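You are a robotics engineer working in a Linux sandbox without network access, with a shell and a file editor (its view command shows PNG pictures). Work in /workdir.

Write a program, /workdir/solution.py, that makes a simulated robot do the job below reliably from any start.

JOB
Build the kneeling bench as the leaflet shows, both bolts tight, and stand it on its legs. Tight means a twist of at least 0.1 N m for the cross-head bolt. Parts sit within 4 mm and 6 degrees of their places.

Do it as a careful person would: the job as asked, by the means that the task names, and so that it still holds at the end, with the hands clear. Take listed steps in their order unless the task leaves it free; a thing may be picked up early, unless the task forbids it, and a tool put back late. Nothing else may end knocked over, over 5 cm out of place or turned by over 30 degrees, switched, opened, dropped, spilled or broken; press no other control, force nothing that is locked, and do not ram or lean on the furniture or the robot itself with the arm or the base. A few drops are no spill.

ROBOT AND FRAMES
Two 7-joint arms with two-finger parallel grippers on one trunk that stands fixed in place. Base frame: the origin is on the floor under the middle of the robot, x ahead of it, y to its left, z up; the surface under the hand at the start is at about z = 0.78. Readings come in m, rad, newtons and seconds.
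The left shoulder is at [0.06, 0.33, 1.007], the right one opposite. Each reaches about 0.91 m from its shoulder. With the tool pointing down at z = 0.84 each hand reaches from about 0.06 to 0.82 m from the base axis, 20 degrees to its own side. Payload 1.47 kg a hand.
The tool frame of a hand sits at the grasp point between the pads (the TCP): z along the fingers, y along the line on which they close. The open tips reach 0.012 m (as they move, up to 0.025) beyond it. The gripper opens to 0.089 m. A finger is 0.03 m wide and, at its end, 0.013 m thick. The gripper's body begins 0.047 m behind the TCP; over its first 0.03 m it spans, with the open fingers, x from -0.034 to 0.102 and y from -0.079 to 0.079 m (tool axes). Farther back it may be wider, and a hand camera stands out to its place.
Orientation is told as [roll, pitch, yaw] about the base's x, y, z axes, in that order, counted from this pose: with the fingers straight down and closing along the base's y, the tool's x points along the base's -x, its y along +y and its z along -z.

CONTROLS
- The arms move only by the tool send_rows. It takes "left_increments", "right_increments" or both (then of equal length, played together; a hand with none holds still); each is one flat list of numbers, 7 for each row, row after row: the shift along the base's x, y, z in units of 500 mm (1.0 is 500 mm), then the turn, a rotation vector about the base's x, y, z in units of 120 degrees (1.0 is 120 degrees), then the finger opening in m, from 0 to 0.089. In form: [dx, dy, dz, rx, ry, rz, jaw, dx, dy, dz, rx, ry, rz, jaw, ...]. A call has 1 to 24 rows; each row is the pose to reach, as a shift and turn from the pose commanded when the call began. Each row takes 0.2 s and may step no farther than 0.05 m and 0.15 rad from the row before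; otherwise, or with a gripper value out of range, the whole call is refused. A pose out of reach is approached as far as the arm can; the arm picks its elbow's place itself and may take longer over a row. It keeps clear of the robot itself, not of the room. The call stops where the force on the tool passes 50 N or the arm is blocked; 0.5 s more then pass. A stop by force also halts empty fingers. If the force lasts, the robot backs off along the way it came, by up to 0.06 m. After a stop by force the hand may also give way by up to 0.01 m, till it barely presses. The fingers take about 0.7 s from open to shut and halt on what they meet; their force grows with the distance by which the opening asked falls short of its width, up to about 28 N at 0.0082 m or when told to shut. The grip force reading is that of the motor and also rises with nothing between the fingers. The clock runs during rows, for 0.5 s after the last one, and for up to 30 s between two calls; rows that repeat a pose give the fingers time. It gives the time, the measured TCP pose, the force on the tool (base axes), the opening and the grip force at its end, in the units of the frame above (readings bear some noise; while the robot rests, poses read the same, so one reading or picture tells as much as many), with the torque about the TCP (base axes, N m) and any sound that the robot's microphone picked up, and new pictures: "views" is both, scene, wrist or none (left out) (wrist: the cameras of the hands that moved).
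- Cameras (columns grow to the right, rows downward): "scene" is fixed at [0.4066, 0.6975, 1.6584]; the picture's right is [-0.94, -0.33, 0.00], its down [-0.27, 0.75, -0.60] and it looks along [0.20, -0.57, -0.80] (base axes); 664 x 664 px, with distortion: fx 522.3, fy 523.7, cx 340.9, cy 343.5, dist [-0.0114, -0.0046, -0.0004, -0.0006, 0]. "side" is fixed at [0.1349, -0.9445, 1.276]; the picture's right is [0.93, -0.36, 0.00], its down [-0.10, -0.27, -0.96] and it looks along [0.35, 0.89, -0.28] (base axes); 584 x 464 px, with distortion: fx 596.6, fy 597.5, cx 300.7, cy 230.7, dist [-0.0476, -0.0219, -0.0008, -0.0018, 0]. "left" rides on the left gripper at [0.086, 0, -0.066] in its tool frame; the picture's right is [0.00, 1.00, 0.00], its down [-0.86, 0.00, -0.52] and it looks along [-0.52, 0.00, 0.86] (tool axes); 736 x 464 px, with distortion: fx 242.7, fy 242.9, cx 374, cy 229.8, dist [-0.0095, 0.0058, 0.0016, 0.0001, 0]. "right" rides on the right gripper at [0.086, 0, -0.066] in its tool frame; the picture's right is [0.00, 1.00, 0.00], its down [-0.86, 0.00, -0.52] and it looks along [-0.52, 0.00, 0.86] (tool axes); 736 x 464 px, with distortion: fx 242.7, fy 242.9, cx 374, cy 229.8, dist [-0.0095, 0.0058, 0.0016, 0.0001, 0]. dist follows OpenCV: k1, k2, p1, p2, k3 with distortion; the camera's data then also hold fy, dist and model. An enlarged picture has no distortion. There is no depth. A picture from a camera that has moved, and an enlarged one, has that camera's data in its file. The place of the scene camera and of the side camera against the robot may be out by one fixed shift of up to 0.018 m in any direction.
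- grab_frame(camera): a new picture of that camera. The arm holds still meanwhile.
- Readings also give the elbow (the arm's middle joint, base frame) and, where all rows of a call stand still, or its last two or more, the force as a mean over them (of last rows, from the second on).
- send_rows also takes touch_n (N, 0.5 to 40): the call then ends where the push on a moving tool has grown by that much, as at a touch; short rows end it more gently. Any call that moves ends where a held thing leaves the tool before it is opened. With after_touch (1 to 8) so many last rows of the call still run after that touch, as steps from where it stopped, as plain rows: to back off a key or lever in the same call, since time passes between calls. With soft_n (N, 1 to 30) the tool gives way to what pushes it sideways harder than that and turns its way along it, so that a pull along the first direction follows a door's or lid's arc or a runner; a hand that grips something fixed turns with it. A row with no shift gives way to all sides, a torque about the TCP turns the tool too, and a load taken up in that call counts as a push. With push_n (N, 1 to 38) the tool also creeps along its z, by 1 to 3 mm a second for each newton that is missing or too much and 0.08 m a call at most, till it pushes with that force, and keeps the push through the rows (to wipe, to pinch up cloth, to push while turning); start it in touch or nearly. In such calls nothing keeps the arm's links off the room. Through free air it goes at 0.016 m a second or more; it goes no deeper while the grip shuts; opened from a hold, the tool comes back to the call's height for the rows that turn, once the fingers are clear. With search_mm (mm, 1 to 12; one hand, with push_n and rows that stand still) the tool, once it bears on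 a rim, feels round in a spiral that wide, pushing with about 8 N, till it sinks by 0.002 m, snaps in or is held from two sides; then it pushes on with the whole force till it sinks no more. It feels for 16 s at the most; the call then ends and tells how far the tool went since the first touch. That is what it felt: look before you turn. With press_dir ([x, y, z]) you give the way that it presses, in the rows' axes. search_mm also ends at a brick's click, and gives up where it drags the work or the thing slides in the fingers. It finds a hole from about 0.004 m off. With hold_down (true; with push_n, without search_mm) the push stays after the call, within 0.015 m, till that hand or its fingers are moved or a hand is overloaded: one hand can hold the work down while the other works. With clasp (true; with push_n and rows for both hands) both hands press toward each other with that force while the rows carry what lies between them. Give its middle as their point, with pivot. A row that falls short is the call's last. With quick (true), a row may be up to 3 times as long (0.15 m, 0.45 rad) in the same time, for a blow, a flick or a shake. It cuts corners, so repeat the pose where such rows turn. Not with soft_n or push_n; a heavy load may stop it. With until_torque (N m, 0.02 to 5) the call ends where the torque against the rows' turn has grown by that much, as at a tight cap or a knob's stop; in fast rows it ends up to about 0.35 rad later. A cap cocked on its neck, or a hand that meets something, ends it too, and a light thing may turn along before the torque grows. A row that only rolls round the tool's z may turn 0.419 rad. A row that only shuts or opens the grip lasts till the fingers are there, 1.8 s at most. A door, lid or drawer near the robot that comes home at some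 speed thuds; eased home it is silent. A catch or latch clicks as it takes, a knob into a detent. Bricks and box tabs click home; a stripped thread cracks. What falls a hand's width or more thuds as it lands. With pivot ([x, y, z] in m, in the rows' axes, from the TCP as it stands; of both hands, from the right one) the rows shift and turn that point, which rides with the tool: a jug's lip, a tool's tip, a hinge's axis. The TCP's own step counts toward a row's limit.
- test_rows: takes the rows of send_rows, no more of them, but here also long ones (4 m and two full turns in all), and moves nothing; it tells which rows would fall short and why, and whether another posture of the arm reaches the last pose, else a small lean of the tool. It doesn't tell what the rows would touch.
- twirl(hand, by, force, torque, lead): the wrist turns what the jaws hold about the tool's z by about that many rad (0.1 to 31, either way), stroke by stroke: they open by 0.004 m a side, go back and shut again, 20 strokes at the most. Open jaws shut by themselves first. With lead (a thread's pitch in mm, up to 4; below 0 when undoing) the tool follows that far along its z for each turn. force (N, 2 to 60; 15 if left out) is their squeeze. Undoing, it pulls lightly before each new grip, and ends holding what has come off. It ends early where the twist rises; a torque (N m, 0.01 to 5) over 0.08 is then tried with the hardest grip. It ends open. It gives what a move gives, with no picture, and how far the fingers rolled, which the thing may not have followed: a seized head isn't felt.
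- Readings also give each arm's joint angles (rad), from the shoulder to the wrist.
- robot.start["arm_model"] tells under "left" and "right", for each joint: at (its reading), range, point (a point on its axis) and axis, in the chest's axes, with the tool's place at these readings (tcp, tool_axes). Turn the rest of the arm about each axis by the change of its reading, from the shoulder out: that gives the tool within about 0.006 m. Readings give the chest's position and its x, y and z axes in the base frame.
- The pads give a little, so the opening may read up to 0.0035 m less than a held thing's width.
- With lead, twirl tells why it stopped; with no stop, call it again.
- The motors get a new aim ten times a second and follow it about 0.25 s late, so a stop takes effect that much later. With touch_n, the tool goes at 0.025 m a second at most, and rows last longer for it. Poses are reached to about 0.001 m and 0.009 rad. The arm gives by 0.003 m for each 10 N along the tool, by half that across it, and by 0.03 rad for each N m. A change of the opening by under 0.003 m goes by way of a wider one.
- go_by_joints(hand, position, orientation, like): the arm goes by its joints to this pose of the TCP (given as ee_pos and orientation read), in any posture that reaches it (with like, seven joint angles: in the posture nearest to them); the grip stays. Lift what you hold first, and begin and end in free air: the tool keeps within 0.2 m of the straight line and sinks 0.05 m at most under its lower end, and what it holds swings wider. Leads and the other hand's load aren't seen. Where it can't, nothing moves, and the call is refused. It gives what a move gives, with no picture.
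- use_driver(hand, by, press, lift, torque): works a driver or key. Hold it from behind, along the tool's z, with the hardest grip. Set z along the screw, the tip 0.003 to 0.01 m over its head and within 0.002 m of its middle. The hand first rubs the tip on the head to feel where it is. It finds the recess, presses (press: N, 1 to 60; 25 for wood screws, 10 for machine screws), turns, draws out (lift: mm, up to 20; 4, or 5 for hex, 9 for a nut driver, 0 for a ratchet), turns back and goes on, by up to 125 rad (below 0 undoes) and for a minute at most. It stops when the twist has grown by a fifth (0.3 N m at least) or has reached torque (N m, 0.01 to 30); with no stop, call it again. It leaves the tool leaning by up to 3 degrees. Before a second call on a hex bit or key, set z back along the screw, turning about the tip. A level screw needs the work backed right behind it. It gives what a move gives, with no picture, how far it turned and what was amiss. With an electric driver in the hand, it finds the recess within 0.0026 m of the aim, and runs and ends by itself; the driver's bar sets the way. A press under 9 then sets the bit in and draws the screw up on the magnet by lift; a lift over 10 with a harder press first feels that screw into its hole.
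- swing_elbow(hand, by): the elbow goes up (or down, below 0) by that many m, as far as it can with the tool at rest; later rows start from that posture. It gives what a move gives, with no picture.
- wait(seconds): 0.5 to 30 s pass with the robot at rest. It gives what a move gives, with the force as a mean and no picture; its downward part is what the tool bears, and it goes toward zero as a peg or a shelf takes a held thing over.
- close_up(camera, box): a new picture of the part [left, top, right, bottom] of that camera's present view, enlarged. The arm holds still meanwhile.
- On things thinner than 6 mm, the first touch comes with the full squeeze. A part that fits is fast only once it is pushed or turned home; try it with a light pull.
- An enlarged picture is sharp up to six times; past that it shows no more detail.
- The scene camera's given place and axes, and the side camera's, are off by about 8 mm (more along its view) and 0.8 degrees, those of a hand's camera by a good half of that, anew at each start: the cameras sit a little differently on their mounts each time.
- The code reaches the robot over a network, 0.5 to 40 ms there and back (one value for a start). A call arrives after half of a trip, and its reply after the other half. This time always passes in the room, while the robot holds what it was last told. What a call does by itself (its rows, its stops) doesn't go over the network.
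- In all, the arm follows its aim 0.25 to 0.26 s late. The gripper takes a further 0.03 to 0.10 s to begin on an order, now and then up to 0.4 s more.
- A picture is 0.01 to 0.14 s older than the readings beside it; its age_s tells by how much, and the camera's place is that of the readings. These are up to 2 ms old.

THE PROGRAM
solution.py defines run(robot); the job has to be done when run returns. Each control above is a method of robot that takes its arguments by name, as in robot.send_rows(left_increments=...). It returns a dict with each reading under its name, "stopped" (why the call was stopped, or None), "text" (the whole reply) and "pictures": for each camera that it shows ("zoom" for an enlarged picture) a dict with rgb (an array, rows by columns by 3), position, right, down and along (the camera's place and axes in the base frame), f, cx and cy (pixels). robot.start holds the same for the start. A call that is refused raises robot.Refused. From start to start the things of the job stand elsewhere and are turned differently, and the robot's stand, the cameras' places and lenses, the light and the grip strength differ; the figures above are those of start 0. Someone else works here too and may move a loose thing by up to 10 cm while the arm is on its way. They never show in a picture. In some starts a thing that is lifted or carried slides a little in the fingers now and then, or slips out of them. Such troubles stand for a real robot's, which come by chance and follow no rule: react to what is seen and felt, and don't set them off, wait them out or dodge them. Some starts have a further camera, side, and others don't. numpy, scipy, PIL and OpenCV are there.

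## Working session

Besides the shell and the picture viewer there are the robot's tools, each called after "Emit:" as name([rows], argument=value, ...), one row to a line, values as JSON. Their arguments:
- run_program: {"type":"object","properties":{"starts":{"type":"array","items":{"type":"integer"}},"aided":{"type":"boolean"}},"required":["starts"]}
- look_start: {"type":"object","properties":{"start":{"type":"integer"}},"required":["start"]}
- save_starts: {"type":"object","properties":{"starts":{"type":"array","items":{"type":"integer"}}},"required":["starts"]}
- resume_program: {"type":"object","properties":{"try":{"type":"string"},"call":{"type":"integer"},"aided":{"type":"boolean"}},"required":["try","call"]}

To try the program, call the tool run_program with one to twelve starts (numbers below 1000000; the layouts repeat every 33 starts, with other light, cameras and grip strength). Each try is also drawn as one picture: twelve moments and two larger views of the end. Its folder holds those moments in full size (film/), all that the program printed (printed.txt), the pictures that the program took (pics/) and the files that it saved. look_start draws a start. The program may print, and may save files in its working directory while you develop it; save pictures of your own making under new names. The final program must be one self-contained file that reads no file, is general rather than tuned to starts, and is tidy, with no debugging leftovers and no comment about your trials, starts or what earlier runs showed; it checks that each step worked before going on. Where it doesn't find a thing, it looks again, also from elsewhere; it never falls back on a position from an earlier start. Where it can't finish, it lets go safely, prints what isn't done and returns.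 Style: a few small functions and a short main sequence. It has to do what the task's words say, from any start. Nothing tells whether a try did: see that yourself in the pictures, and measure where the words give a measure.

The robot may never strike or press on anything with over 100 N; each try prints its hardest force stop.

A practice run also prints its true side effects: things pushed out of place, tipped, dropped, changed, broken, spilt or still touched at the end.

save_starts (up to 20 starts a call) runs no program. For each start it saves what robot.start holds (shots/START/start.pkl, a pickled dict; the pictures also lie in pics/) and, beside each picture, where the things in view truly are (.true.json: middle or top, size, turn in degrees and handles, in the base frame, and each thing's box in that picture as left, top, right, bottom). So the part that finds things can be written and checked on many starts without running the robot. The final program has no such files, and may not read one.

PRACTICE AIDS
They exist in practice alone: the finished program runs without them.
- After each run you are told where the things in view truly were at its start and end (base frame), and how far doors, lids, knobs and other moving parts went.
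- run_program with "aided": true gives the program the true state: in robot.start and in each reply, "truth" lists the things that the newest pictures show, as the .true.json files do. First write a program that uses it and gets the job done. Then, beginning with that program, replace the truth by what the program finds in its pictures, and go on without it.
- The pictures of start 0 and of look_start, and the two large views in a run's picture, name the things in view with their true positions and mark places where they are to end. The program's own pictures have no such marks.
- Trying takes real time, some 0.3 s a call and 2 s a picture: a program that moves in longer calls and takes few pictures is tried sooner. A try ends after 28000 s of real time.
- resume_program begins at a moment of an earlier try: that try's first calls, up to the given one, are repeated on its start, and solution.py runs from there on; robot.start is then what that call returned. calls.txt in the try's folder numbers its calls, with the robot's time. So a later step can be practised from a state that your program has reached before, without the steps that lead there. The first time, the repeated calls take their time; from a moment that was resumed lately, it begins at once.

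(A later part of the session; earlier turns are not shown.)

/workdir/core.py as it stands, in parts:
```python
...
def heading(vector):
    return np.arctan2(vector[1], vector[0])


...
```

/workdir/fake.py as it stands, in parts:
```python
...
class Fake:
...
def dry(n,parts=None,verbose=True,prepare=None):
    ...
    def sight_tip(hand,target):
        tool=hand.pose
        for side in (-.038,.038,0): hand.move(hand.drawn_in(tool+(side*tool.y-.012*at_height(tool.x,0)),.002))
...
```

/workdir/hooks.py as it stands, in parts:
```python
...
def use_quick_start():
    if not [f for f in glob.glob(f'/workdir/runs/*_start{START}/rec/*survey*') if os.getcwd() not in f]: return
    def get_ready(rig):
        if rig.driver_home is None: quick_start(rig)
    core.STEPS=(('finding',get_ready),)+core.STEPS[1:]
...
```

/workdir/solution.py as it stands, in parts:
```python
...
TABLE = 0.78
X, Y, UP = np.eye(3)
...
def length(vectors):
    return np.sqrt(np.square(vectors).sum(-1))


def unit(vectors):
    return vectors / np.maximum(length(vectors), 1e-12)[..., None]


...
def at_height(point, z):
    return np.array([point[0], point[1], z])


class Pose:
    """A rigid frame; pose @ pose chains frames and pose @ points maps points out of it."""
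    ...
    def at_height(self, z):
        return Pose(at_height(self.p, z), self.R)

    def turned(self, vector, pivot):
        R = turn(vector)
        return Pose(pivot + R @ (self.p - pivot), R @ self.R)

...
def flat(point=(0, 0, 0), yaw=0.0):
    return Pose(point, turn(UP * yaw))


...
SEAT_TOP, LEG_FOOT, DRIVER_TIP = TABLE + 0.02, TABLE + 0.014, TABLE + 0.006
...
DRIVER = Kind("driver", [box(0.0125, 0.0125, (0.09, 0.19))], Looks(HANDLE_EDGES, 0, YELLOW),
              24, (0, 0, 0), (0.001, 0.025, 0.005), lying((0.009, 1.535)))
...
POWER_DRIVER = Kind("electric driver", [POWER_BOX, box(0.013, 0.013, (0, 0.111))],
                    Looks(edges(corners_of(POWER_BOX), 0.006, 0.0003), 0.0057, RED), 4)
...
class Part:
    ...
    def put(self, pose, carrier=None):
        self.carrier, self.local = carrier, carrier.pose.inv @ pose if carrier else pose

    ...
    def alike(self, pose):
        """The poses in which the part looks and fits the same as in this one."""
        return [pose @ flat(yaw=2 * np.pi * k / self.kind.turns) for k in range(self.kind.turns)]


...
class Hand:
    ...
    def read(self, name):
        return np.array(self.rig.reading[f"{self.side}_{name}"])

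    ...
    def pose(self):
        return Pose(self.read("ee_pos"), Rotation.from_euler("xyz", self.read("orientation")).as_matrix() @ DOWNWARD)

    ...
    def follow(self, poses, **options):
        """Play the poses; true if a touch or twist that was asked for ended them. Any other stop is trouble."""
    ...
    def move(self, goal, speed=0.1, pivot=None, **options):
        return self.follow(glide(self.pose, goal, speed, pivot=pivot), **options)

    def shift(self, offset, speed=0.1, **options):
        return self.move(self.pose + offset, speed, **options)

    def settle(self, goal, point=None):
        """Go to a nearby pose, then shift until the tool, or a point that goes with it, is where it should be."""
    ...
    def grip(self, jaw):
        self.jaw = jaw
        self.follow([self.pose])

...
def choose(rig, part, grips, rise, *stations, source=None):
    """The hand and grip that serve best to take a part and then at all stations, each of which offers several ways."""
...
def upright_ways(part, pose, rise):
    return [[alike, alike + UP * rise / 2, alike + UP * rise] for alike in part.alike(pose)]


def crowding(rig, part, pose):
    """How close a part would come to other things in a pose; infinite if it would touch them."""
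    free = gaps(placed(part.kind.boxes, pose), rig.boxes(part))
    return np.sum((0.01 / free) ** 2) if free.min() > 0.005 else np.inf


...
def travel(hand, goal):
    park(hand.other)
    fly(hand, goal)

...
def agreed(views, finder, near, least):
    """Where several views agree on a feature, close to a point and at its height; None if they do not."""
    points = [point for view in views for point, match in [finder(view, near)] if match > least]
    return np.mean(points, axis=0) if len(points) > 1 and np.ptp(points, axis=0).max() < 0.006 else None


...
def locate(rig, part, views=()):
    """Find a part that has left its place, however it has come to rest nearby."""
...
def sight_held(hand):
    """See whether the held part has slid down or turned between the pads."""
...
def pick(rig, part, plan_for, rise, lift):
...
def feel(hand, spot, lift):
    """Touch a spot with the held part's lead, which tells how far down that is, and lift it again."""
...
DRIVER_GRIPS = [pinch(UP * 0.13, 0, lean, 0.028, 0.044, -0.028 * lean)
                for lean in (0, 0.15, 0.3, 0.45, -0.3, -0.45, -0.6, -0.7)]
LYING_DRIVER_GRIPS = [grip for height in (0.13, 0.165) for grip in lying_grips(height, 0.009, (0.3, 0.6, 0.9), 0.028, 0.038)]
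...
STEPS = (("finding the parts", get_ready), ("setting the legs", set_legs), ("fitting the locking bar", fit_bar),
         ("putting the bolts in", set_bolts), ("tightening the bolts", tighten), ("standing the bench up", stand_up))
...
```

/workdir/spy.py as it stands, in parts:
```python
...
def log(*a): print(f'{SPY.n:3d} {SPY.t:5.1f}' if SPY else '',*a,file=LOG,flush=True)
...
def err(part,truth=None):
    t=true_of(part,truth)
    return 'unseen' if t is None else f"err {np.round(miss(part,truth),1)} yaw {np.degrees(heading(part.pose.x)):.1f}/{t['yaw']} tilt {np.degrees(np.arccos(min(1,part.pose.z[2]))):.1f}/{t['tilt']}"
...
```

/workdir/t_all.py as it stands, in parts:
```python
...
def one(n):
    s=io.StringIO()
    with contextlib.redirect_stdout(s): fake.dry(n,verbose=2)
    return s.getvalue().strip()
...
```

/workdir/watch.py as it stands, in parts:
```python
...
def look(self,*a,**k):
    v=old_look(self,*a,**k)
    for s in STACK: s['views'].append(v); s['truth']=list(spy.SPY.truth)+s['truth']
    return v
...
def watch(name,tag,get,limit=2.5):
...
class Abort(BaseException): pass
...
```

```bash
cd /workdir && ls -d runs/053_* | tr '\n' ' '; cat t_all.py; sed -n 50,120p fake.py; cat > exp_hole.py <<'E'
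import watch, core, hooks, spy, builtins
from spy import *
from spy import run
watch.LIMIT[:]=[2,900]
hooks.use_quick_start()
def over_hole(rig,hand,home):
    driver=rig.one(DRIVER)
    hole = home @ (0.064 * UP)
    hand.shift(UP*(hole[2]+.02-driver.lead[2]))
    core.sight_held(hand)
    core.feel(hand, hole + 0.016 * unit(at_height(hole - rig.one(POWER_DRIVER).pose.p, 0)), 0.026)
    hand.shift(at_height(hole - driver.lead, 0))
    seen = agreed(core.sight_tip(hand, hole), find_hole, hole, 0.25)
    log('SEEN',None if seen is None else (seen-hole)*1000)
    return Pose(at_height(hole if seen is None else seen, DRIVER_TIP), home.R)
def trial(hand,home,off,how):
    d=hand.held; depth=lambda: round((home.p[2]+.064-d.lead[2])*1000,1)
    b=home+(off+UP*.067)
    hand.move(b@d.local.inv,.05,d.lead); hand.settle(b@d.local.inv,b.p); hand.look(); e=err(d)
    t1=hand.shift(-UP*.0105,.015,touch_n=3.5); d1=depth(); m1=hand.read('moment')
    if how=='push': hand.shift(-UP*(.045-d1/1000),.025,touch_n=5)
    elif how=='soft': hand.follow([hand.pose]*8,push_n=3,press_dir=[0,0,-1.],soft_n=1)
    elif how=='circle':
        P=hand.pose; hand.follow([P+.002*min(1,(k+1)/4,(13-k)/2)*np.array([np.cos(k*.9),np.sin(k*.9),0]) for k in range(14)],push_n=2.5,press_dir=[0,0,-1.])
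    d2=depth(); m2=hand.read('moment'); hand.look()
    log('TRIAL',how,'off',(off*1000).round(1),e,'|',t1,d1,m1,'|',d2,m2,'aside',((d.lead-b.p)*1000)[:2].round(1),err(d))
    builtins.print(how[0],f'{length(off)*1000:.0f}:{d1:.0f}>{d2:.0f}',end=' ')
    hand.shift(UP*(d2/1000+.004),.05)
def experiment(rig):
    driver=rig.one(DRIVER)
    def spots():
        c=[flat(rig.front@[x,y,0]*[1,1,0]+UP*TABLE,rig.front.x@Y*0+yaw)@DRIVER.rests[0] for x in (.1,.2,.3,.45) for y in (-.14,-.22,-.3) for yaw in (0,1.57,3.14,-1.57)]
        c+=[rig.seat.pose@flat([x,0,0],yaw)@DRIVER.rests[0] for x,yaw in((.1,np.pi),(-.1,0))]
        return sorted(c,key=lambda p:crowding(rig,driver,p+UP*.01))
    tilted=lambda p:Pose(p.p+UP*.003,p.R).turned(p.y*-.95,p.p+UP*.003)
    S=[p for p in spots()[:14] if crowding(rig,driver,p+UP*.01)<np.inf and choose(rig,driver,LYING_DRIVER_GRIPS,.06,upright_ways(driver,rig.driver_home,.09),source=p).hand]
    plan=core.pick(rig,driver,lambda:choose(rig,driver,DRIVER_GRIPS[:2],.085),.075,.085); hand=plan.hand
    home=over_hole(rig,hand,plan.ways[0][0]); builtins.print('upright',end=' ')
    way=[hand.pose.y,-hand.pose.y,hand.pose.x,-hand.pose.x,unit(hand.pose.x+hand.pose.y)][hooks.START%5]; way=unit(at_height(way,0))
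    for k in (0,2,3,4): trial(hand,home,way*k/1000,'push')
    hand.shift(UP*.03)
    plan=choose(rig,driver,None,0,[[q,q+UP*.04] for p in S for q in driver.alike(tilted(p))[::2]])
    if plan.hand is None: builtins.print('no spot'); raise watch.Abort()
    goal=plan.ways[1][0]; travel(hand,(goal+UP*.04)@driver.local.inv); hand.shift(-UP*.04,.025,touch_n=3); hand.grip(.07); driver.put(driver.pose); hand.shift(UP*.12)
    core.locate(rig,driver); home=rig.driver_home
    plan=core.pick(rig,driver,lambda:choose(rig,driver,LYING_DRIVER_GRIPS,.06,upright_ways(driver,home,.09)),.06,.04)
    hand,home=plan.hand,plan.ways[1][0]; builtins.print('| flat lean %.2f'%np.arccos(-(home@driver.local.inv).z[2]),end=' ')
    travel(hand,(home+UP*.09)@driver.local.inv)
    home=over_hole(rig,hand,home); a=unit(at_height(hand.pose.z,0)); b=hand.pose.y*[1,1,0]
    for off in (0*a,.002*a,-.002*a,.002*b,-.002*b): trial(hand,home,off,'push')
    for how in ('soft','circle'):
        home=over_hole(rig,hand,home)
        for off in (0*a,.003*a,-.003*b): trial(hand,home,off,how)
    raise watch.Abort()
core.STEPS=(core.STEPS[0],('experiment',experiment))
E
cp exp_hole.py solution.py
```

```text
runs/053_start232 runs/053_start243 runs/053_start248 runs/053_start250 runs/053_start41 runs/053_start42 runs/053_start43 runs/053_start44 runs/053_start47 runs/053_start48 runs/053_start49 runs/053_start51 import fake,sys,io,contextlib
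from multiprocessing import Pool
def one(n):
    s=io.StringIO()
    with contextlib.redirect_stdout(s): fake.dry(n,verbose=2)
    return s.getvalue().strip()
with Pool(2) as P:
    for l in P.imap(one,range(20)): print(l.replace(' | ',' ').replace('ln','')[:330],flush=True)
    import glob,spy
    for f in sorted(glob.glob(f'/workdir/runs/*_start{n}/rec/*survey*'))[::-1]:
        P=[Part(spy.KINDS[k],Pose(p,R)) for k,p,R,c in pickle.load(open(f,'rb'))['after']['parts'][1:] if k not in('bit','shaft')]
        if len(P)==11: return P
def dry(n,parts=None,verbose=True,prepare=None):
    f=Fake(n); rig=Rig(f); f.rig=rig; out=[]
    rig.parts+=parts or surveyed(n) or complete([p for p in map(from_truth,{(t['name'],tuple(np.round(t['centre'],2))):t for t in things(n)}.values()) if p])
    d=rig.one(DRIVER); rig.parts.append(Part(SHAFT,d.pose)); rig.one(SHAFT).put(d.pose,d); rig.driver_home=d.pose
    for name in 'sight sight_held sight_seat'.split(): setattr(core,name,lambda *a:None)
    core.Hand.look=lambda *a:None
    core.Hand.raise_elbow=lambda s:None; core.refit=lambda *a,**k:1.; core.seat_stays=lambda h:True; core.find_in_bench=lambda *a:True; core.agreed=lambda v,f,near,l:near; core.find_hole=lambda v,near,*a:(near,0)
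    def sight_tip(hand,target):
        tool=hand.pose
        for side in (-.038,.038,0): hand.move(hand.drawn_in(tool+(side*tool.y-.012*at_height(tool.x,0)),.002))
    core.sight_tip=sight_tip; core.feel=lambda h,spot,lift:(h.shift(at_height(spot-h.held.lead,0)),h.shift(spot-h.held.lead),h.shift(UP*lift))
    def screw(hand,bolt,yaw):
        G=flat(bolt.pose.p,yaw)@hand.held.local.inv; hand.follow(glide(hand.pose,G,.2,hand.spin_to(G))); turn_driver(hand,bolt,np.pi,1,8); hand.held.put(hand.held.pose.at_height(.829),hand); return True
    core.screw=screw
    def close_on(hand,part,grip):
        f.width=grip.width; P=part.pose@grip.pose
        out.append(f"{part.kind.name[:3]}:{hand.side[0]} ln{np.arccos(min(1,-P.z[2])):.2f} r{hand.roll(P):.1f} s{hand.spare_reach(P)*1000:.0f}")
        old(hand,part,grip)
    old=dry.close_on; core.close_on=close_on
    t=time.time(); rig.front=rig.one(SEAT).pose
    try:
        for h in rig.hands: h.move(h.drawn_in(h.pose.at_height(max(h.pose.p[2],1.1))))
        if prepare: prepare(rig)
        for name,step in STEPS[1:]: step(rig)
        finish(rig)
        res='ok'
    except Exception as e:
        res='FAIL '+repr(e)+(traceback.format_exc()[-600:] if not isinstance(e,Trouble) else str([f.name for f in traceback.extract_tb(e.__traceback__)][1:]))
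    if verbose: print(n,res,f't={f.t:.0f} calls={f.calls} cpu={time.time()-t:.0f}',' | '.join(out) if verbose>1 or res!='ok' else '',flush=True)
    return res
dry.close_on=core.close_on
if __name__=='__main__':
    for n in map(int,sys.argv[1:]): dry(n)
```

Emit:
run_program(starts=[41,42,43,44,47,48], aided=true)

```text
start 41: the program crashed; ended at 0 s after 0 calls; force stops 0; side effects: none; picture: runs/056_start41/film.png
truly, at the start (base frame, m): bench seat middle [0.339, 0.015, 0.79], turned -87.0 degrees; bench leg middle [0.539, 0.069, 0.881], turned -90.0 degrees; bench leg middle [0.539, -0.001, 0.881], turned 90.0 degrees; locking bar middle [0.549, 0.302, 0.789], turned 0.0 degrees; cross-head bolt middle [0.524, 0.221, 0.799], turned -69.0 degrees; cross-head bolt middle [0.648, 0.176, 0.799], turned -46.0 degrees; electric cross screwdriver middle [0.337, 0.408, 0.939], turned -14.0 degrees; cross screwdriver middle [0.418, 0.388, 0.881], turned -14.0 degrees; way bar (green end pushed in: it drives in; red: o middle [0.336, 0.403, 0.888], slid to 0.005 (shut -0.005, open 0.005); electric cross screwdriver shaft middle [0.337, 0.409, 0.835], turned to 0.0 degrees (shut 0.0, open 360.0); leg holder middle [0.539, 0.009, 0.795], turned -90.0 degrees; tool block middle [0.379, 0.398, 0.815], turned -14.0 degrees
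truly, at the end (base frame, m): bench seat middle [0.339, 0.015, 0.79], turned -87.0 degrees; bench leg middle [0.539, 0.069, 0.881], turned -90.0 degrees; bench leg middle [0.539, -0.001, 0.881], turned 90.0 degrees; locking bar middle [0.549, 0.302, 0.789], turned 0.0 degrees; cross-head bolt middle [0.524, 0.221, 0.799], turned -69.0 degrees; cross-head bolt middle [0.648, 0.176, 0.799], turned -46.0 degrees; electric cross screwdriver middle [0.337, 0.408, 0.939], turned -14.0 degrees; cross screwdriver middle [0.418, 0.388, 0.881], turned -14.0 degrees; way bar (green end pushed in: it drives in; red: o middle [0.336, 0.403, 0.888], slid to 0.005 (shut -0.005, open 0.005); electric cross screwdriver shaft middle [0.337, 0.409, 0.835], turned to 0.0 degrees (shut 0.0, open 360.0); leg holder middle [0.539, 0.009, 0.795], turned -90.0 degrees; tool block middle [0.379, 0.398, 0.815], turned -14.0 degrees
truly, parts that move: way bar (green end pushed in: it drives in; red: o slides from -5 (shut) to 5 (open) mm: 5 at the start, 5 to 5 on the way, 5 at the end; electric cross screwdriver shaft turns from 0 (shut) to 360 (open) degrees: 0 at the start, 0 to 0 on the way, 0 at the end
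Traceback (most recent call last):
  File "solution.py", line 1, in <module>
    import watch, core, hooks, spy, builtins
ModuleNotFoundError: No module named 'watch'

start 42: the program crashed; ended at 0 s after 0 calls; force stops 0; side effects: none; picture: runs/056_start42/film.png
truly, at the start (base frame, m): bench seat middle [0.435, 0.109, 0.79], turned -92.0 degrees; bench leg middle [0.641, 0.19, 0.881], turned -91.0 degrees; bench leg middle [0.639, 0.12, 0.881], turned 89.0 degrees; locking bar middle [0.715, 0.422, 0.789], turned 129.0 degrees; cross-head bolt middle [0.555, 0.252, 0.799], turned 156.0 degrees; cross-head bolt middle [0.616, -0.02, 0.799], turned 49.0 degrees; electric cross screwdriver middle [0.436, 0.403, 0.939], turned 35.0 degrees; way bar (green end pushed in: it drives in; red: o middle [0.439, 0.399, 0.888], slid to 0.005 (shut -0.005, open 0.005); cross screwdriver middle [0.504, 0.451, 0.881], turned 35.0 degrees; electric cross screwdriver shaft middle [0.436, 0.403, 0.835], turned to 0.0 degrees (shut 0.0, open 360.0); tool block middle [0.47, 0.428, 0.815], turned 35.0 degrees; leg holder middle [0.639, 0.13, 0.795], turned -91.0 degrees
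truly, at the end (base frame, m): bench seat middle [0.435, 0.109, 0.79], turned -92.0 degrees; bench leg middle [0.641, 0.19, 0.881], turned -91.0 degrees; bench leg middle [0.639, 0.12, 0.881], turned 89.0 degrees; locking bar middle [0.715, 0.422, 0.789], turned 129.0 degrees; cross-head bolt middle [0.555, 0.252, 0.799], turned 156.0 degrees; cross-head bolt middle [0.616, -0.02, 0.799], turned 49.0 degrees; electric cross screwdriver middle [0.436, 0.403, 0.939], turned 35.0 degrees; way bar (green end pushed in: it drives in; red: o middle [0.439, 0.399, 0.888], slid to 0.005 (shut -0.005, open 0.005); cross screwdriver middle [0.504, 0.451, 0.881], turned 35.0 degrees; electric cross screwdriver shaft middle [0.436, 0.403, 0.835], turned to 0.0 degrees (shut 0.0, open 360.0); tool block middle [0.47, 0.428, 0.815], turned 35.0 degrees; leg holder middle [0.639, 0.13, 0.795], turned -91.0 degrees
truly, parts that move: way bar (green end pushed in: it drives in; red: o slides from -5 (shut) to 5 (open) mm: 5 at the start, 5 to 5 on the way, 5 at the end; electric cross screwdriver shaft turns from 0 (shut) to 360 (open) degrees: 0 at the start, 0 to 0 on the way, 0 at the end
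Traceback (most recent call last):
  File "solution.py", line 1, in <module>
    import watch, core, hooks, spy, builtins
ModuleNotFoundError: No module named 'watch'

start 43: the program crashed; ended at 0 s after 0 calls; force stops 0; side effects: none; picture: runs/056_start43/film.png
truly, at the start (base frame, m): bench seat middle [0.465, 0.086, 0.79], turned -91.0 degrees; bench leg middle [0.675, 0.19, 0.881], turned -90.0 degrees; bench leg middle [0.675, 0.12, 0.881], turned 90.0 degrees; locking bar middle [0.759, 0.284, 0.789], turned -6.0 degrees; cross-head bolt middle [0.775, 0.159, 0.799], turned 146.0 degrees; cross-head bolt middle [0.645, -0.001, 0.799], turned 136.0 degrees; electric cross screwdriver middle [0.508, 0.44, 0.939], turned 22.0 degrees; way bar (green end pushed in: it drives in; red: o middle [0.51, 0.436, 0.888], slid to 0.005 (shut -0.005, open 0.005); electric cross screwdriver shaft middle [0.508, 0.441, 0.835], turned to 0.0 degrees (shut 0.0, open 360.0); cross screwdriver middle [0.585, 0.473, 0.881], turned 22.0 degrees; tool block middle [0.547, 0.457, 0.815], turned 22.0 degrees; flaxseed eye pillow middle [0.676, -0.375, 0.792]; leg holder middle [0.675, 0.13, 0.795], turned -90.0 degrees
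truly, at the end (base frame, m): bench seat middle [0.465, 0.086, 0.79], turned -91.0 degrees; bench leg middle [0.675, 0.19, 0.881], turned -90.0 degrees; bench leg middle [0.675, 0.12, 0.881], turned 90.0 degrees; locking bar middle [0.759, 0.284, 0.789], turned -6.0 degrees; cross-head bolt middle [0.775, 0.159, 0.799], turned 146.0 degrees; cross-head bolt middle [0.645, -0.001, 0.799], turned 136.0 degrees; electric cross screwdriver middle [0.508, 0.44, 0.939], turned 22.0 degrees; way bar (green end pushed in: it drives in; red: o middle [0.51, 0.436, 0.888], slid to 0.005 (shut -0.005, open 0.005); electric cross screwdriver shaft middle [0.508, 0.441, 0.835], turned to 0.0 degrees (shut 0.0, open 360.0); cross screwdriver middle [0.585, 0.473, 0.881], turned 22.0 degrees; tool block middle [0.547, 0.457, 0.815], turned 22.0 degrees; flaxseed eye pillow middle [0.676, -0.375, 0.792]; leg holder middle [0.675, 0.13, 0.795], turned -90.0 degrees
truly, parts that move: way bar (green end pushed in: it drives in; red: o slides from -5 (shut) to 5 (open) mm: 5 at the start, 5 to 5 on the way, 5 at the end; electric cross screwdriver shaft turns from 0 (shut) to 360 (open) degrees: 0 at the start, 0 to 0 on the way, 0 at the end
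Traceback (most recent call last):
  File "solution.py", line 1, in <module>
    import watch, core, hooks, spy, builtins
ModuleNotFoundError: No module named 'watch'

start 44: the program crashed; ended at 0 s after 0 calls; force stops 0; side effects: none; picture: runs/056_start44/film.png
truly, at the start (base frame, m): bench seat middle [0.375, 0.165, 0.79], turned -94.0 degrees; bench leg middle [0.607, 0.24, 0.881], turned -67.0 degrees; bench leg middle [0.635, 0.175, 0.881], turned 113.0 degrees; locking bar middle [0.572, 0.435, 0.789], turned 2.0 degrees; cross-head bolt middle [0.492, 0.118, 0.799], turned -91.0 degrees; cross-head bolt middle [0.627, 0.342, 0.799], turned 37.0 degrees; electric cross screwdriver middle [0.341, 0.514, 0.939], turned 2.0 degrees; way bar (green end pushed in: it drives in; red: o middle [0.341, 0.51, 0.888], slid to 0.005 (shut -0.005, open 0.005); cross screwdriver middle [0.424, 0.519, 0.881], turned 2.0 degrees; electric cross screwdriver shaft middle [0.341, 0.515, 0.835], turned to 0.0 degrees (shut 0.0, open 360.0); tool block middle [0.383, 0.517, 0.815], turned 2.0 degrees; leg holder middle [0.631, 0.184, 0.795], turned -67.0 degrees; flaxseed eye pillow middle [0.576, -0.275, 0.792]; rolled green yoga mat middle [0.825, -0.038, 0.841]
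truly, at the end (base frame, m): bench seat middle [0.375, 0.165, 0.79], turned -94.0 degrees; bench leg middle [0.607, 0.24, 0.881], turned -67.0 degrees; bench leg middle [0.635, 0.175, 0.881], turned 113.0 degrees; locking bar middle [0.572, 0.435, 0.789], turned 2.0 degrees; cross-head bolt middle [0.492, 0.118, 0.799], turned -91.0 degrees; cross-head bolt middle [0.627, 0.342, 0.799], turned 37.0 degrees; electric cross screwdriver middle [0.341, 0.514, 0.939], turned 2.0 degrees; way bar (green end pushed in: it drives in; red: o middle [0.341, 0.51, 0.888], slid to 0.005 (shut -0.005, open 0.005); cross screwdriver middle [0.424, 0.519, 0.881], turned 2.0 degrees; electric cross screwdriver shaft middle [0.341, 0.515, 0.835], turned to 0.0 degrees (shut 0.0, open 360.0); tool block middle [0.383, 0.517, 0.815], turned 2.0 degrees; leg holder middle [0.631, 0.184, 0.795], turned -67.0 degrees; flaxseed eye pillow middle [0.576, -0.275, 0.792]; rolled green yoga mat middle [0.825, -0.038, 0.841]
truly, parts that move: way bar (green end pushed in: it drives in; red: o slides from -5 (shut) to 5 (open) mm: 5 at the start, 5 to 5 on the way, 5 at the end; electric cross screwdriver shaft turns from 0 (shut) to 360 (open) degrees: 0 at the start, 0 to 0 on the way, 0 at the end
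Traceback (most recent call last):
  File "solution.py", line 1, in <module>
    import watch, core, hooks, spy, builtins
ModuleNotFoundError: No module named 'watch'

start 47: the program crashed; ended at 0 s after 0 calls; force stops 0; side effects: none; picture: runs/056_start47/film.png
truly, at the start (base frame, m): bench seat middle [0.37, -0.056, 0.79], turned -91.0 degrees; bench leg middle [0.586, 0.064, 0.881], turned -85.0 degrees; bench leg middle [0.593, -0.006, 0.881], turned 95.0 degrees; locking bar middle [0.604, 0.235, 0.789], turned 1.0 degrees; cross-head bolt middle [0.479, 0.122, 0.799], turned -173.0 degrees; cross-head bolt middle [0.537, 0.177, 0.799], turned 57.0 degrees; electric cross screwdriver middle [0.335, 0.367, 0.939], turned -28.0 degrees; cross screwdriver middle [0.408, 0.329, 0.881], turned -28.0 degrees; way bar (green end pushed in: it drives in; red: o middle [0.332, 0.363, 0.888], slid to 0.005 (shut -0.005, open 0.005); electric cross screwdriver shaft middle [0.334, 0.368, 0.835], turned to 0.0 degrees (shut 0.0, open 360.0); flaxseed eye pillow middle [0.576, -0.475, 0.792]; tool block middle [0.372, 0.348, 0.815], turned -28.0 degrees; rolled green yoga mat middle [0.825, -0.238, 0.841]; cork yoga block middle [0.77, -0.5, 0.818], turned -2.0 degrees; leg holder middle [0.592, 0.004, 0.795], turned -85.0 degrees
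truly, at the end (base frame, m): bench seat middle [0.37, -0.056, 0.79], turned -91.0 degrees; bench leg middle [0.586, 0.064, 0.881], turned -85.0 degrees; bench leg middle [0.593, -0.006, 0.881], turned 95.0 degrees; locking bar middle [0.604, 0.235, 0.789], turned 1.0 degrees; cross-head bolt middle [0.479, 0.122, 0.799], turned -173.0 degrees; cross-head bolt middle [0.537, 0.177, 0.799], turned 57.0 degrees; electric cross screwdriver middle [0.335, 0.367, 0.939], turned -28.0 degrees; cross screwdriver middle [0.408, 0.329, 0.881], turned -28.0 degrees; way bar (green end pushed in: it drives in; red: o middle [0.332, 0.363, 0.888], slid to 0.005 (shut -0.005, open 0.005); electric cross screwdriver shaft middle [0.334, 0.368, 0.835], turned to 0.0 degrees (shut 0.0, open 360.0); flaxseed eye pillow middle [0.576, -0.475, 0.792]; tool block middle [0.372, 0.348, 0.815], turned -28.0 degrees; rolled green yoga mat middle [0.825, -0.238, 0.841]; cork yoga block middle [0.77, -0.5, 0.818], turned -2.0 degrees; leg holder middle [0.592, 0.004, 0.795], turned -85.0 degrees
truly, parts that move: way bar (green end pushed in: it drives in; red: o slides from -5 (shut) to 5 (open) mm: 5 at the start, 5 to 5 on the way, 5 at the end; electric cross screwdriver shaft turns from 0 (shut) to 360 (open) degrees: 0 at the start, 0 to 0 on the way, 0 at the end
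Traceback (most recent call last):
  File "solution.py", line 1, in <module>
    import watch, core, hooks, spy, builtins
ModuleNotFoundError: No module named 'watch'

start 48: the program crashed; ended at 0 s after 0 calls; force stops 0; side effects: none; picture: runs/056_start48/film.png
truly, at the start (base frame, m): bench seat middle [0.327, 0.023, 0.79], turned -84.0 degrees; bench leg middle [0.547, 0.189, 0.881], turned -96.0 degrees; bench leg middle [0.54, 0.119, 0.881], turned 84.0 degrees; locking bar middle [0.554, 0.279, 0.789], turned 0.0 degrees; cross-head bolt middle [0.597, -0.029, 0.799], turned 71.0 degrees; cross-head bolt middle [0.622, 0.328, 0.799], turned 121.0 degrees; electric cross screwdriver middle [0.372, 0.378, 0.939], turned 34.0 degrees; way bar (green end pushed in: it drives in; red: o middle [0.375, 0.374, 0.888], slid to 0.005 (shut -0.005, open 0.005); cross screwdriver middle [0.441, 0.426, 0.881], turned 34.0 degrees; electric cross screwdriver shaft middle [0.372, 0.378, 0.835], turned to 0.0 degrees (shut 0.0, open 360.0); tool block middle [0.407, 0.402, 0.815], turned 34.0 degrees; leg holder middle [0.541, 0.129, 0.795], turned -96.0 degrees; flaxseed eye pillow middle [0.526, -0.425, 0.792]; rolled green yoga mat middle [0.775, -0.189, 0.841]; left prop table drawer middle [0.572, 0.238, 0.663], slid to 0.0 (shut 0.0, open 0.705)
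truly, at the end (base frame, m): bench seat middle [0.327, 0.023, 0.79], turned -84.0 degrees; bench leg middle [0.547, 0.189, 0.881], turned -96.0 degrees; bench leg middle [0.54, 0.119, 0.881], turned 84.0 degrees; locking bar middle [0.554, 0.279, 0.789], turned 0.0 degrees; cross-head bolt middle [0.597, -0.029, 0.799], turned 71.0 degrees; cross-head bolt middle [0.622, 0.328, 0.799], turned 121.0 degrees; electric cross screwdriver middle [0.372, 0.378, 0.939], turned 34.0 degrees; way bar (green end pushed in: it drives in; red: o middle [0.375, 0.374, 0.888], slid to 0.005 (shut -0.005, open 0.005); cross screwdriver middle [0.441, 0.426, 0.881], turned 34.0 degrees; electric cross screwdriver shaft middle [0.372, 0.378, 0.835], turned to 0.0 degrees (shut 0.0, open 360.0); tool block middle [0.407, 0.402, 0.815], turned 34.0 degrees; leg holder middle [0.541, 0.129, 0.795], turned -96.0 degrees; flaxseed eye pillow middle [0.526, -0.425, 0.792]; rolled green yoga mat middle [0.775, -0.189, 0.841]; left prop table drawer middle [0.572, 0.238, 0.663], slid to 0.0 (shut 0.0, open 0.705)
truly, parts that move: way bar (green end pushed in: it drives in; red: o slides from -5 (shut) to 5 (open) mm: 5 at the start, 5 to 5 on the way, 5 at the end; electric cross screwdriver shaft turns from 0 (shut) to 360 (open) degrees: 0 at the start, 0 to 0 on the way, 0 at the end; left prop table drawer slides from 0 (shut) to 705 (open) mm: 0 at the start, 0 to 0 on the way, 0 at the end
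Traceback (most recent call last):
  File "solution.py", line 1, in <module>
    import watch, core, hooks, spy, builtins
ModuleNotFoundError: No module named 'watch'
```

```bash
cd /workdir && cat old/dev_runner.py; sed -i '1i import sys; sys.path.insert(0,"/workdir")' exp_hole.py; cp exp_hole.py solution.py; cat > t_x.py <<'E'
import fake, core, spy, types, watch, hooks
from core import *
src=open('exp_hole.py').read().replace('hooks.use_quick_start()','')
g={}; exec(src,g)
g['log']=lambda *a:None; g['err']=lambda *a:''
for n in ('close_on','let_go','insert','feel'): pass
fake.STEPS=core.STEPS
spy.SPY=types.SimpleNamespace(n=0,t=0,truth=[],k=0); spy.LOG=open('/dev/null','w')
def loc(rig,p,*a):
    q=p.pose; p.put(flat(at_height(q.p,TABLE),heading(q.z))@DRIVER.rests[0])
core.locate=loc
old=fake.Fake.send_rows
fake.Fake.send_rows=lambda s,soft_n=None,**k:old(s,**k)
import sys
for n in map(int,sys.argv[1:]):
    try: fake.dry(n)
    except watch.Abort: print('done',n)
E
OMP_NUM_THREADS=1 python t_x.py 8 9 10 11 14 15 2>&1 | cut -c1-400
```

```text
import sys; sys.path.insert(0,'/workdir')
import watch, core
from spy import run
watch.LIMIT[:]=[5,2600]
8 FAIL TypeError("'NoneType' object is not iterable")Traceback (most recent call last):
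  File "/workdir/fake.py", line 77, in dry
    for name,step in STEPS[1:]: step(rig)
                                ~~~~^^^^^
  File "<string>", line 39, in experiment
  File "<string>", line 14, in over_hole
  File "/workdir/core.py", line 951, in agreed
    points = [point for view in views for point, match in [finder(view, near)] if match > least]
                                ^^^^^
TypeError: 'NoneType' object is not iterable
 t=33 calls=21 cpu=4 dri:l ln0.00 r-0.4 s200
9 FAIL TypeError("'NoneType' object is not iterable")Traceback (most recent call last):
  File "/workdir/fake.py", line 77, in dry
    for name,step in STEPS[1:]: step(rig)
                                ~~~~^^^^^
  File "<string>", line 39, in experiment
  File "<string>", line 14, in over_hole
  File "/workdir/core.py", line 951, in agreed
    points = [point for view in views for point, match in [finder(view, near)] if match > least]
                                ^^^^^
TypeError: 'NoneType' object is not iterable
 t=34 calls=21 cpu=4 dri:l ln0.00 r0.3 s225
10 FAIL TypeError("'NoneType' object is not iterable")Traceback (most recent call last):
  File "/workdir/fake.py", line 77, in dry
    for name,step in STEPS[1:]: step(rig)
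                                ~~~~^^^^^
  File "<string>", line 39, in experiment
  File "<string>", line 14, in over_hole
  File "/workdir/core.py", line 951, in agreed
    points = [point for view in views for point, match in [finder(view, near)] if match > least]
                                ^^^^^
TypeError: 'NoneType' object is not iterable
 t=35 calls=22 cpu=4 dri:l ln0.00 r0.1 s147
11 FAIL TypeError("'NoneType' object is not iterable")Traceback (most recent call last):
  File "/workdir/fake.py", line 77, in dry
    for name,step in STEPS[1:]: step(rig)
                                ~~~~^^^^^
  File "<string>", line 39, in experiment
  File "<string>", line 14, in over_hole
  File "/workdir/core.py", line 951, in agreed
    points = [point for view in views for point, match in [finder(view, near)] if match > least]
                                ^^^^^
TypeError: 'NoneType' object is not iterable
 t=33 calls=21 cpu=3 dri:l ln0.00 r-0.2 s240
14 FAIL TypeError("'NoneType' object is not iterable")Traceback (most recent call last):
  File "/workdir/fake.py", line 77, in dry
    for name,step in STEPS[1:]: step(rig)
                                ~~~~^^^^^
  File "<string>", line 39, in experiment
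  File "<string>", line 14, in over_hole
  File "/workdir/core.py", line 951, in agreed
    points = [point for view in views for point, match in [finder(view, near)] if match > least]
                                ^^^^^
TypeError: 'NoneType' object is not iterable
 t=35 calls=21 cpu=4 dri:l ln0.00 r-0.3 s185
15 FAIL TypeError("'NoneType' object is not iterable")Traceback (most recent call last):
  File "/workdir/fake.py", line 77, in dry
    for name,step in STEPS[1:]: step(rig)
                                ~~~~^^^^^
  File "<string>", line 39, in experiment
  File "<string>", line 14, in over_hole
  File "/workdir/core.py", line 951, in agreed
    points = [point for view in views for point, match in [finder(view, near)] if match > least]
                                ^^^^^
TypeError: 'NoneType' object is not iterable
 t=35 calls=21 cpu=3 dri:l ln0.00 r0.3 s222
```

```bash
cd /workdir && sed -i 's/seen = agreed(/seen = core.agreed(/' exp_hole.py; cp exp_hole.py solution.py; OMP_NUM_THREADS=1 python t_x.py 8 9 10 11 14 15 2>&1 | cut -c1-200 | tail -12
```

```text
watch.Abort

During handling of the above exception, another exception occurred:

Traceback (most recent call last):
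  File "/workdir/t_x.py", line 17, in <module>
    except watch.Abort: print('done',n)
                        ~~~~~^^^^^^^^^^
  File "/workdir/watch.py", line 55, in print_
    if TROUBLES[0]>=LIMIT[0] or time.time()-T0>LIMIT[1]: raise Abort()
                                                         ^^^^^^^^^^^^^
watch.Abort
```

```bash
cd /workdir && sed -i "s/except watch.Abort: print('done',n)/except watch.Abort: sys.stdout.write(f'done {n}\\\\n')/" t_x.py; OMP_NUM_THREADS=1 python t_x.py 8 9 10 11 14 15 2>&1 | cut -c1-200 | tail -12
```

```text
upright p 0:8>45 p 2:8>45 p 3:8>45 p 4:8>45 8 FAIL Trouble('no hand can get at the driver')['experiment', 'pick', 'approach'] t=73 calls=43 cpu=4 dri:l ln0.00 r-0.4 s200
upright p 0:8>45 p 2:8>45 p 3:8>45 p 4:8>45 | flat lean 1.27 p 0:8>45 p 2:8>45 p 2:8>45 p 2:8>45 p 2:8>45 s 0:8>8 s 3:8>8 s 3:8>8 c 0:8>8 c 3:8>8 c 3:8>8 done 9
upright p 0:8>45 p 2:8>45 p 3:8>45 p 4:8>45 no spot
done 10
upright p 0:8>45 p 2:8>45 p 3:8>45 p 4:8>45 | flat lean 1.27 p 0:8>45 p 2:8>45 p 2:8>45 p 2:8>45 p 2:8>45 s 0:8>8 s 3:8>8 s 3:8>8 c 0:8>8 c 3:8>8 c 3:8>8 done 11
upright p 0:8>45 p 2:8>45 p 3:8>45 p 4:8>45 14 FAIL Trouble('no hand can get at the driver')['experiment', 'pick', 'approach'] t=75 calls=43 cpu=3 dri:l ln0.00 r-0.3 s185
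upright p 0:8>45 p 2:8>45 p 3:8>45 p 4:8>45 | flat lean 1.27 p 0:8>45 p 2:8>45 p 2:8>45 p 2:8>45 p 2:8>45 s 0:8>8 s 3:8>8 s 3:8>8 c 0:8>8 c 3:8>8 c 3:8>8 done 15
```

Emit:
run_program(starts=[42,44,48,41], aided=true)

```text
start 42: the program ran to its end; ended at 131 s after 107 calls; force stops 0; side effects: none; picture: runs/057_start42/film.png
truly, at the start (base frame, m): bench seat middle [0.435, 0.109, 0.79], turned -92.0 degrees; bench leg middle [0.641, 0.19, 0.881], turned -91.0 degrees; bench leg middle [0.639, 0.12, 0.881], turned 89.0 degrees; locking bar middle [0.715, 0.422, 0.789], turned 129.0 degrees; cross-head bolt middle [0.555, 0.252, 0.799], turned 156.0 degrees; cross-head bolt middle [0.616, -0.02, 0.799], turned 49.0 degrees; electric cross screwdriver middle [0.436, 0.403, 0.939], turned 35.0 degrees; way bar (green end pushed in: it drives in; red: o middle [0.439, 0.399, 0.888], slid to 0.005 (shut -0.005, open 0.005); cross screwdriver middle [0.504, 0.451, 0.881], turned 35.0 degrees; electric cross screwdriver shaft middle [0.436, 0.403, 0.835], turned to 0.0 degrees (shut 0.0, open 360.0); tool block middle [0.47, 0.428, 0.815], turned 35.0 degrees; leg holder middle [0.639, 0.13, 0.795], turned -91.0 degrees
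truly, at the end (base frame, m): bench seat middle [0.435, 0.109, 0.79], turned -92.0 degrees; bench leg middle [0.641, 0.19, 0.881], turned -91.0 degrees; bench leg middle [0.639, 0.12, 0.881], turned 89.0 degrees; locking bar middle [0.714, 0.422, 0.789], turned 128.0 degrees; cross-head bolt middle [0.555, 0.252, 0.799], turned 156.0 degrees; cross-head bolt middle [0.616, -0.02, 0.799], turned 49.0 degrees; electric cross screwdriver middle [0.436, 0.403, 0.939], turned 35.0 degrees; way bar (green end pushed in: it drives in; red: o middle [0.439, 0.399, 0.888], slid to 0.005 (shut -0.005, open 0.005); leg holder middle [0.639, 0.13, 0.795], turned -91.0 degrees; electric cross screwdriver shaft middle [0.436, 0.403, 0.835], turned to 0.0 degrees (shut 0.0, open 360.0); tool block middle [0.47, 0.428, 0.815], turned 35.0 degrees
truly, parts that move: way bar (green end pushed in: it drives in; red: o slides from -5 (shut) to 5 (open) mm: 5 at the start, 5 to 5 on the way, 5 at the end; electric cross screwdriver shaft turns from 0 (shut) to 360 (open) degrees: 0 at the start, 0 to 0 on the way, 0 at the end; left prop table drawer slides from 0 (shut) to 705 (open) mm: 0 at the start, 0 to 0 on the way, 0 at the end
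upright p 0:7>46 p 2:7>45 p 3:9>44 p 4:7>45 #5 locate driver moved 94.7 err [ 0.9 -0.1  0.4] yaw -164.5/101.0 tilt 87.9/87 q [0.59, 0.53] max 
Trouble with experiment: the fingers did not close on the driver
#7 locate driver moved 0.4 err [ 0.7 -0.2  0.4] yaw -164.0/101.0 tilt 87.9/87 q [0.63, 0.63] max 0
Trouble with experiment: no hand can get at the driver
FAIL Abort() ['print_']
sim 130 real 223

start 44: the program ran to its end; ended at 127 s after 109 calls; force stops 0; side effects: none; picture: runs/057_start44/film.png
truly, at the start (base frame, m): bench seat middle [0.375, 0.165, 0.79], turned -94.0 degrees; bench leg middle [0.607, 0.24, 0.881], turned -67.0 degrees; bench leg middle [0.635, 0.175, 0.881], turned 113.0 degrees; locking bar middle [0.572, 0.435, 0.789], turned 2.0 degrees; cross-head bolt middle [0.492, 0.118, 0.799], turned -91.0 degrees; cross-head bolt middle [0.627, 0.342, 0.799], turned 37.0 degrees; electric cross screwdriver middle [0.341, 0.514, 0.939], turned 2.0 degrees; way bar (green end pushed in: it drives in; red: o middle [0.341, 0.51, 0.888], slid to 0.005 (shut -0.005, open 0.005); cross screwdriver middle [0.424, 0.519, 0.881], turned 2.0 degrees; electric cross screwdriver shaft middle [0.341, 0.515, 0.835], turned to 0.0 degrees (shut 0.0, open 360.0); tool block middle [0.383, 0.517, 0.815], turned 2.0 degrees; leg holder middle [0.631, 0.184, 0.795], turned -67.0 degrees; flaxseed eye pillow middle [0.576, -0.275, 0.792]; rolled green yoga mat middle [0.825, -0.038, 0.841]
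truly, at the end (base frame, m): bench seat middle [0.375, 0.165, 0.79], turned -94.0 degrees; bench leg middle [0.607, 0.24, 0.881], turned -67.0 degrees; bench leg middle [0.635, 0.175, 0.881], turned 113.0 degrees; locking bar middle [0.572, 0.435, 0.789], turned 2.0 degrees; cross-head bolt middle [0.492, 0.118, 0.799], turned -91.0 degrees; cross-head bolt middle [0.627, 0.342, 0.799], turned 37.0 degrees; electric cross screwdriver middle [0.341, 0.514, 0.939], turned 2.0 degrees; way bar (green end pushed in: it drives in; red: o middle [0.341, 0.51, 0.888], slid to 0.005 (shut -0.005, open 0.005); leg holder middle [0.631, 0.184, 0.795], turned -67.0 degrees; electric cross screwdriver shaft middle [0.341, 0.515, 0.835], turned to 0.0 degrees (shut 0.0, open 360.0); tool block middle [0.383, 0.517, 0.815], turned 2.0 degrees
truly, parts that move: way bar (green end pushed in: it drives in; red: o slides from -5 (shut) to 5 (open) mm: 5 at the start, 5 to 5 on the way, 5 at the end; electric cross screwdriver shaft turns from 0 (shut) to 360 (open) degrees: 0 at the start, 0 to 0 on the way, 0 at the end; left prop table drawer slides from 0 (shut) to 705 (open) mm: 0 at the start, 0 to 0 on the way, 0 at the end
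upright p 0:7>46 p 2:8>44 p 3:8>45 p 4:6>5 #5 locate driver moved 98.4 err [0.7 1.3 0.4] yaw 161.4/-103.0 tilt 87.9/87 q [0.58, 0.54] max 0.6
Trouble with experiment: the fingers did not close on the driver
#7 locate driver moved 1.3 err [1.  1.5 0.4] yaw 161.9/-103.0 tilt 87.9/87 q [0.62, 0.63] max 0.63
Trouble with experiment: no hand can get at the driver
FAIL Abort() ['print_']
sim 127 real 217

start 48: the program ran to its end; ended at 146 s after 115 calls; force stops 0; side effects: none; picture: runs/057_start48/film.png
truly, at the start (base frame, m): bench seat middle [0.327, 0.023, 0.79], turned -84.0 degrees; bench leg middle [0.547, 0.189, 0.881], turned -96.0 degrees; bench leg middle [0.54, 0.119, 0.881], turned 84.0 degrees; locking bar middle [0.554, 0.279, 0.789], turned 0.0 degrees; cross-head bolt middle [0.597, -0.029, 0.799], turned 71.0 degrees; cross-head bolt middle [0.622, 0.328, 0.799], turned 121.0 degrees; electric cross screwdriver middle [0.372, 0.378, 0.939], turned 34.0 degrees; way bar (green end pushed in: it drives in; red: o middle [0.375, 0.374, 0.888], slid to 0.005 (shut -0.005, open 0.005); cross screwdriver middle [0.441, 0.426, 0.881], turned 34.0 degrees; electric cross screwdriver shaft middle [0.372, 0.378, 0.835], turned to 0.0 degrees (shut 0.0, open 360.0); tool block middle [0.407, 0.402, 0.815], turned 34.0 degrees; leg holder middle [0.541, 0.129, 0.795], turned -96.0 degrees; flaxseed eye pillow middle [0.526, -0.425, 0.792]; rolled green yoga mat middle [0.775, -0.189, 0.841]; left prop table drawer middle [0.572, 0.238, 0.663], slid to 0.0 (shut 0.0, open 0.705)
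truly, at the end (base frame, m): bench seat middle [0.327, 0.023, 0.79], turned -84.0 degrees; bench leg middle [0.547, 0.189, 0.881], turned -96.0 degrees; bench leg middle [0.54, 0.119, 0.881], turned 84.0 degrees; locking bar middle [0.554, 0.279, 0.789], turned 0.0 degrees; cross-head bolt middle [0.597, -0.029, 0.799], turned 71.0 degrees; cross-head bolt middle [0.622, 0.328, 0.799], turned 121.0 degrees; electric cross screwdriver middle [0.372, 0.377, 0.939], turned 34.0 degrees; leg holder middle [0.541, 0.129, 0.795], turned -96.0 degrees; way bar (green end pushed in: it drives in; red: o middle [0.374, 0.373, 0.888], slid to 0.005 (shut -0.005, open 0.005); electric cross screwdriver shaft middle [0.37, 0.377, 0.835], turned to -0.1 degrees (shut 0.0, open 360.0); flaxseed eye pillow middle [0.526, -0.425, 0.792]
truly, parts that move: way bar (green end pushed in: it drives in; red: o slides from -5 (shut) to 5 (open) mm: 5 at the start, 5 to 5 on the way, 5 at the end; electric cross screwdriver shaft turns from 0 (shut) to 360 (open) degrees: 0 at the start, -0.1 to 0 on the way, -0.1 at the end; left prop table drawer slides from 0 (shut) to 705 (open) mm: 0 at the start, 0 to 0 on the way, 0 at the end
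upright p 0:6>46 p 2:8>46 p 3:7>45 p 4:5>46 #5 locate driver moved 84.5 err [ 0.1 -0.4  0.4] yaw 104.3/-166.0 tilt 87.9/88 q [0.64, 0.62] max 
Trouble with experiment: the fingers did not close on the driver
#7 locate driver moved 1.4 err [ 0.1 -1.8  0.4] yaw 104.0/-166.0 tilt 87.9/88 q [0.61, 0.58] max 0
Trouble with experiment: no hand can get at the driver
FAIL Abort() ['print_']
sim 146 real 244

start 41: the program ran to its end; ended at 119 s after 94 calls; force stops 0; side effects: none; picture: runs/057_start41/film.png
truly, at the start (base frame, m): bench seat middle [0.339, 0.015, 0.79], turned -87.0 degrees; bench leg middle [0.539, 0.069, 0.881], turned -90.0 degrees; bench leg middle [0.539, -0.001, 0.881], turned 90.0 degrees; locking bar middle [0.549, 0.302, 0.789], turned 0.0 degrees; cross-head bolt middle [0.524, 0.221, 0.799], turned -69.0 degrees; cross-head bolt middle [0.648, 0.176, 0.799], turned -46.0 degrees; electric cross screwdriver middle [0.337, 0.408, 0.939], turned -14.0 degrees; cross screwdriver middle [0.418, 0.388, 0.881], turned -14.0 degrees; way bar (green end pushed in: it drives in; red: o middle [0.336, 0.403, 0.888], slid to 0.005 (shut -0.005, open 0.005); electric cross screwdriver shaft middle [0.337, 0.409, 0.835], turned to 0.0 degrees (shut 0.0, open 360.0); leg holder middle [0.539, 0.009, 0.795], turned -90.0 degrees; tool block middle [0.379, 0.398, 0.815], turned -14.0 degrees
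truly, at the end (base frame, m): bench seat middle [0.339, 0.015, 0.79], turned -87.0 degrees; bench leg middle [0.539, 0.069, 0.881], turned -90.0 degrees; bench leg middle [0.539, -0.001, 0.881], turned 90.0 degrees; locking bar middle [0.549, 0.302, 0.789], turned 0.0 degrees; cross-head bolt middle [0.524, 0.221, 0.799], turned -69.0 degrees; cross-head bolt middle [0.648, 0.176, 0.799], turned -46.0 degrees; cross screwdriver middle [0.35, -0.02, 0.812], turned -163.0 degrees; leg holder middle [0.539, 0.009, 0.795], turned -90.0 degrees; electric cross screwdriver middle [0.339, 0.409, 0.939], turned -13.0 degrees; way bar (green end pushed in: it drives in; red: o middle [0.337, 0.404, 0.888], slid to 0.005 (shut -0.005, open 0.005); flaxseed eye pillow middle [0.526, -0.425, 0.792]; electric cross screwdriver shaft middle [0.338, 0.409, 0.835], turned to -0.2 degrees (shut 0.0, open 360.0)
truly, parts that move: way bar (green end pushed in: it drives in; red: o slides from -5 (shut) to 5 (open) mm: 5 at the start, 5 to 5 on the way, 5 at the end; electric cross screwdriver shaft turns from 0 (shut) to 360 (open) degrees: 0 at the start, -0.2 to 0 on the way, -0.2 at the end
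upright p 0:7>44 p 2:8>45 p 3:8>45 p 4:5>45 Trouble with experiment: the left arm stopped: stopped in row 11 (left hand): the held thing left the tool; the commanded pose is 
#5 locate driver moved 83.9 err [ 0.5 -0.   0.4] yaw 111.6/-163.0 tilt 87.9/87 q [0.6, 0.51] max 0
Trouble with experiment: no hand can get at the driver
FAIL Abort() ['print_']
sim 119 real 196
```

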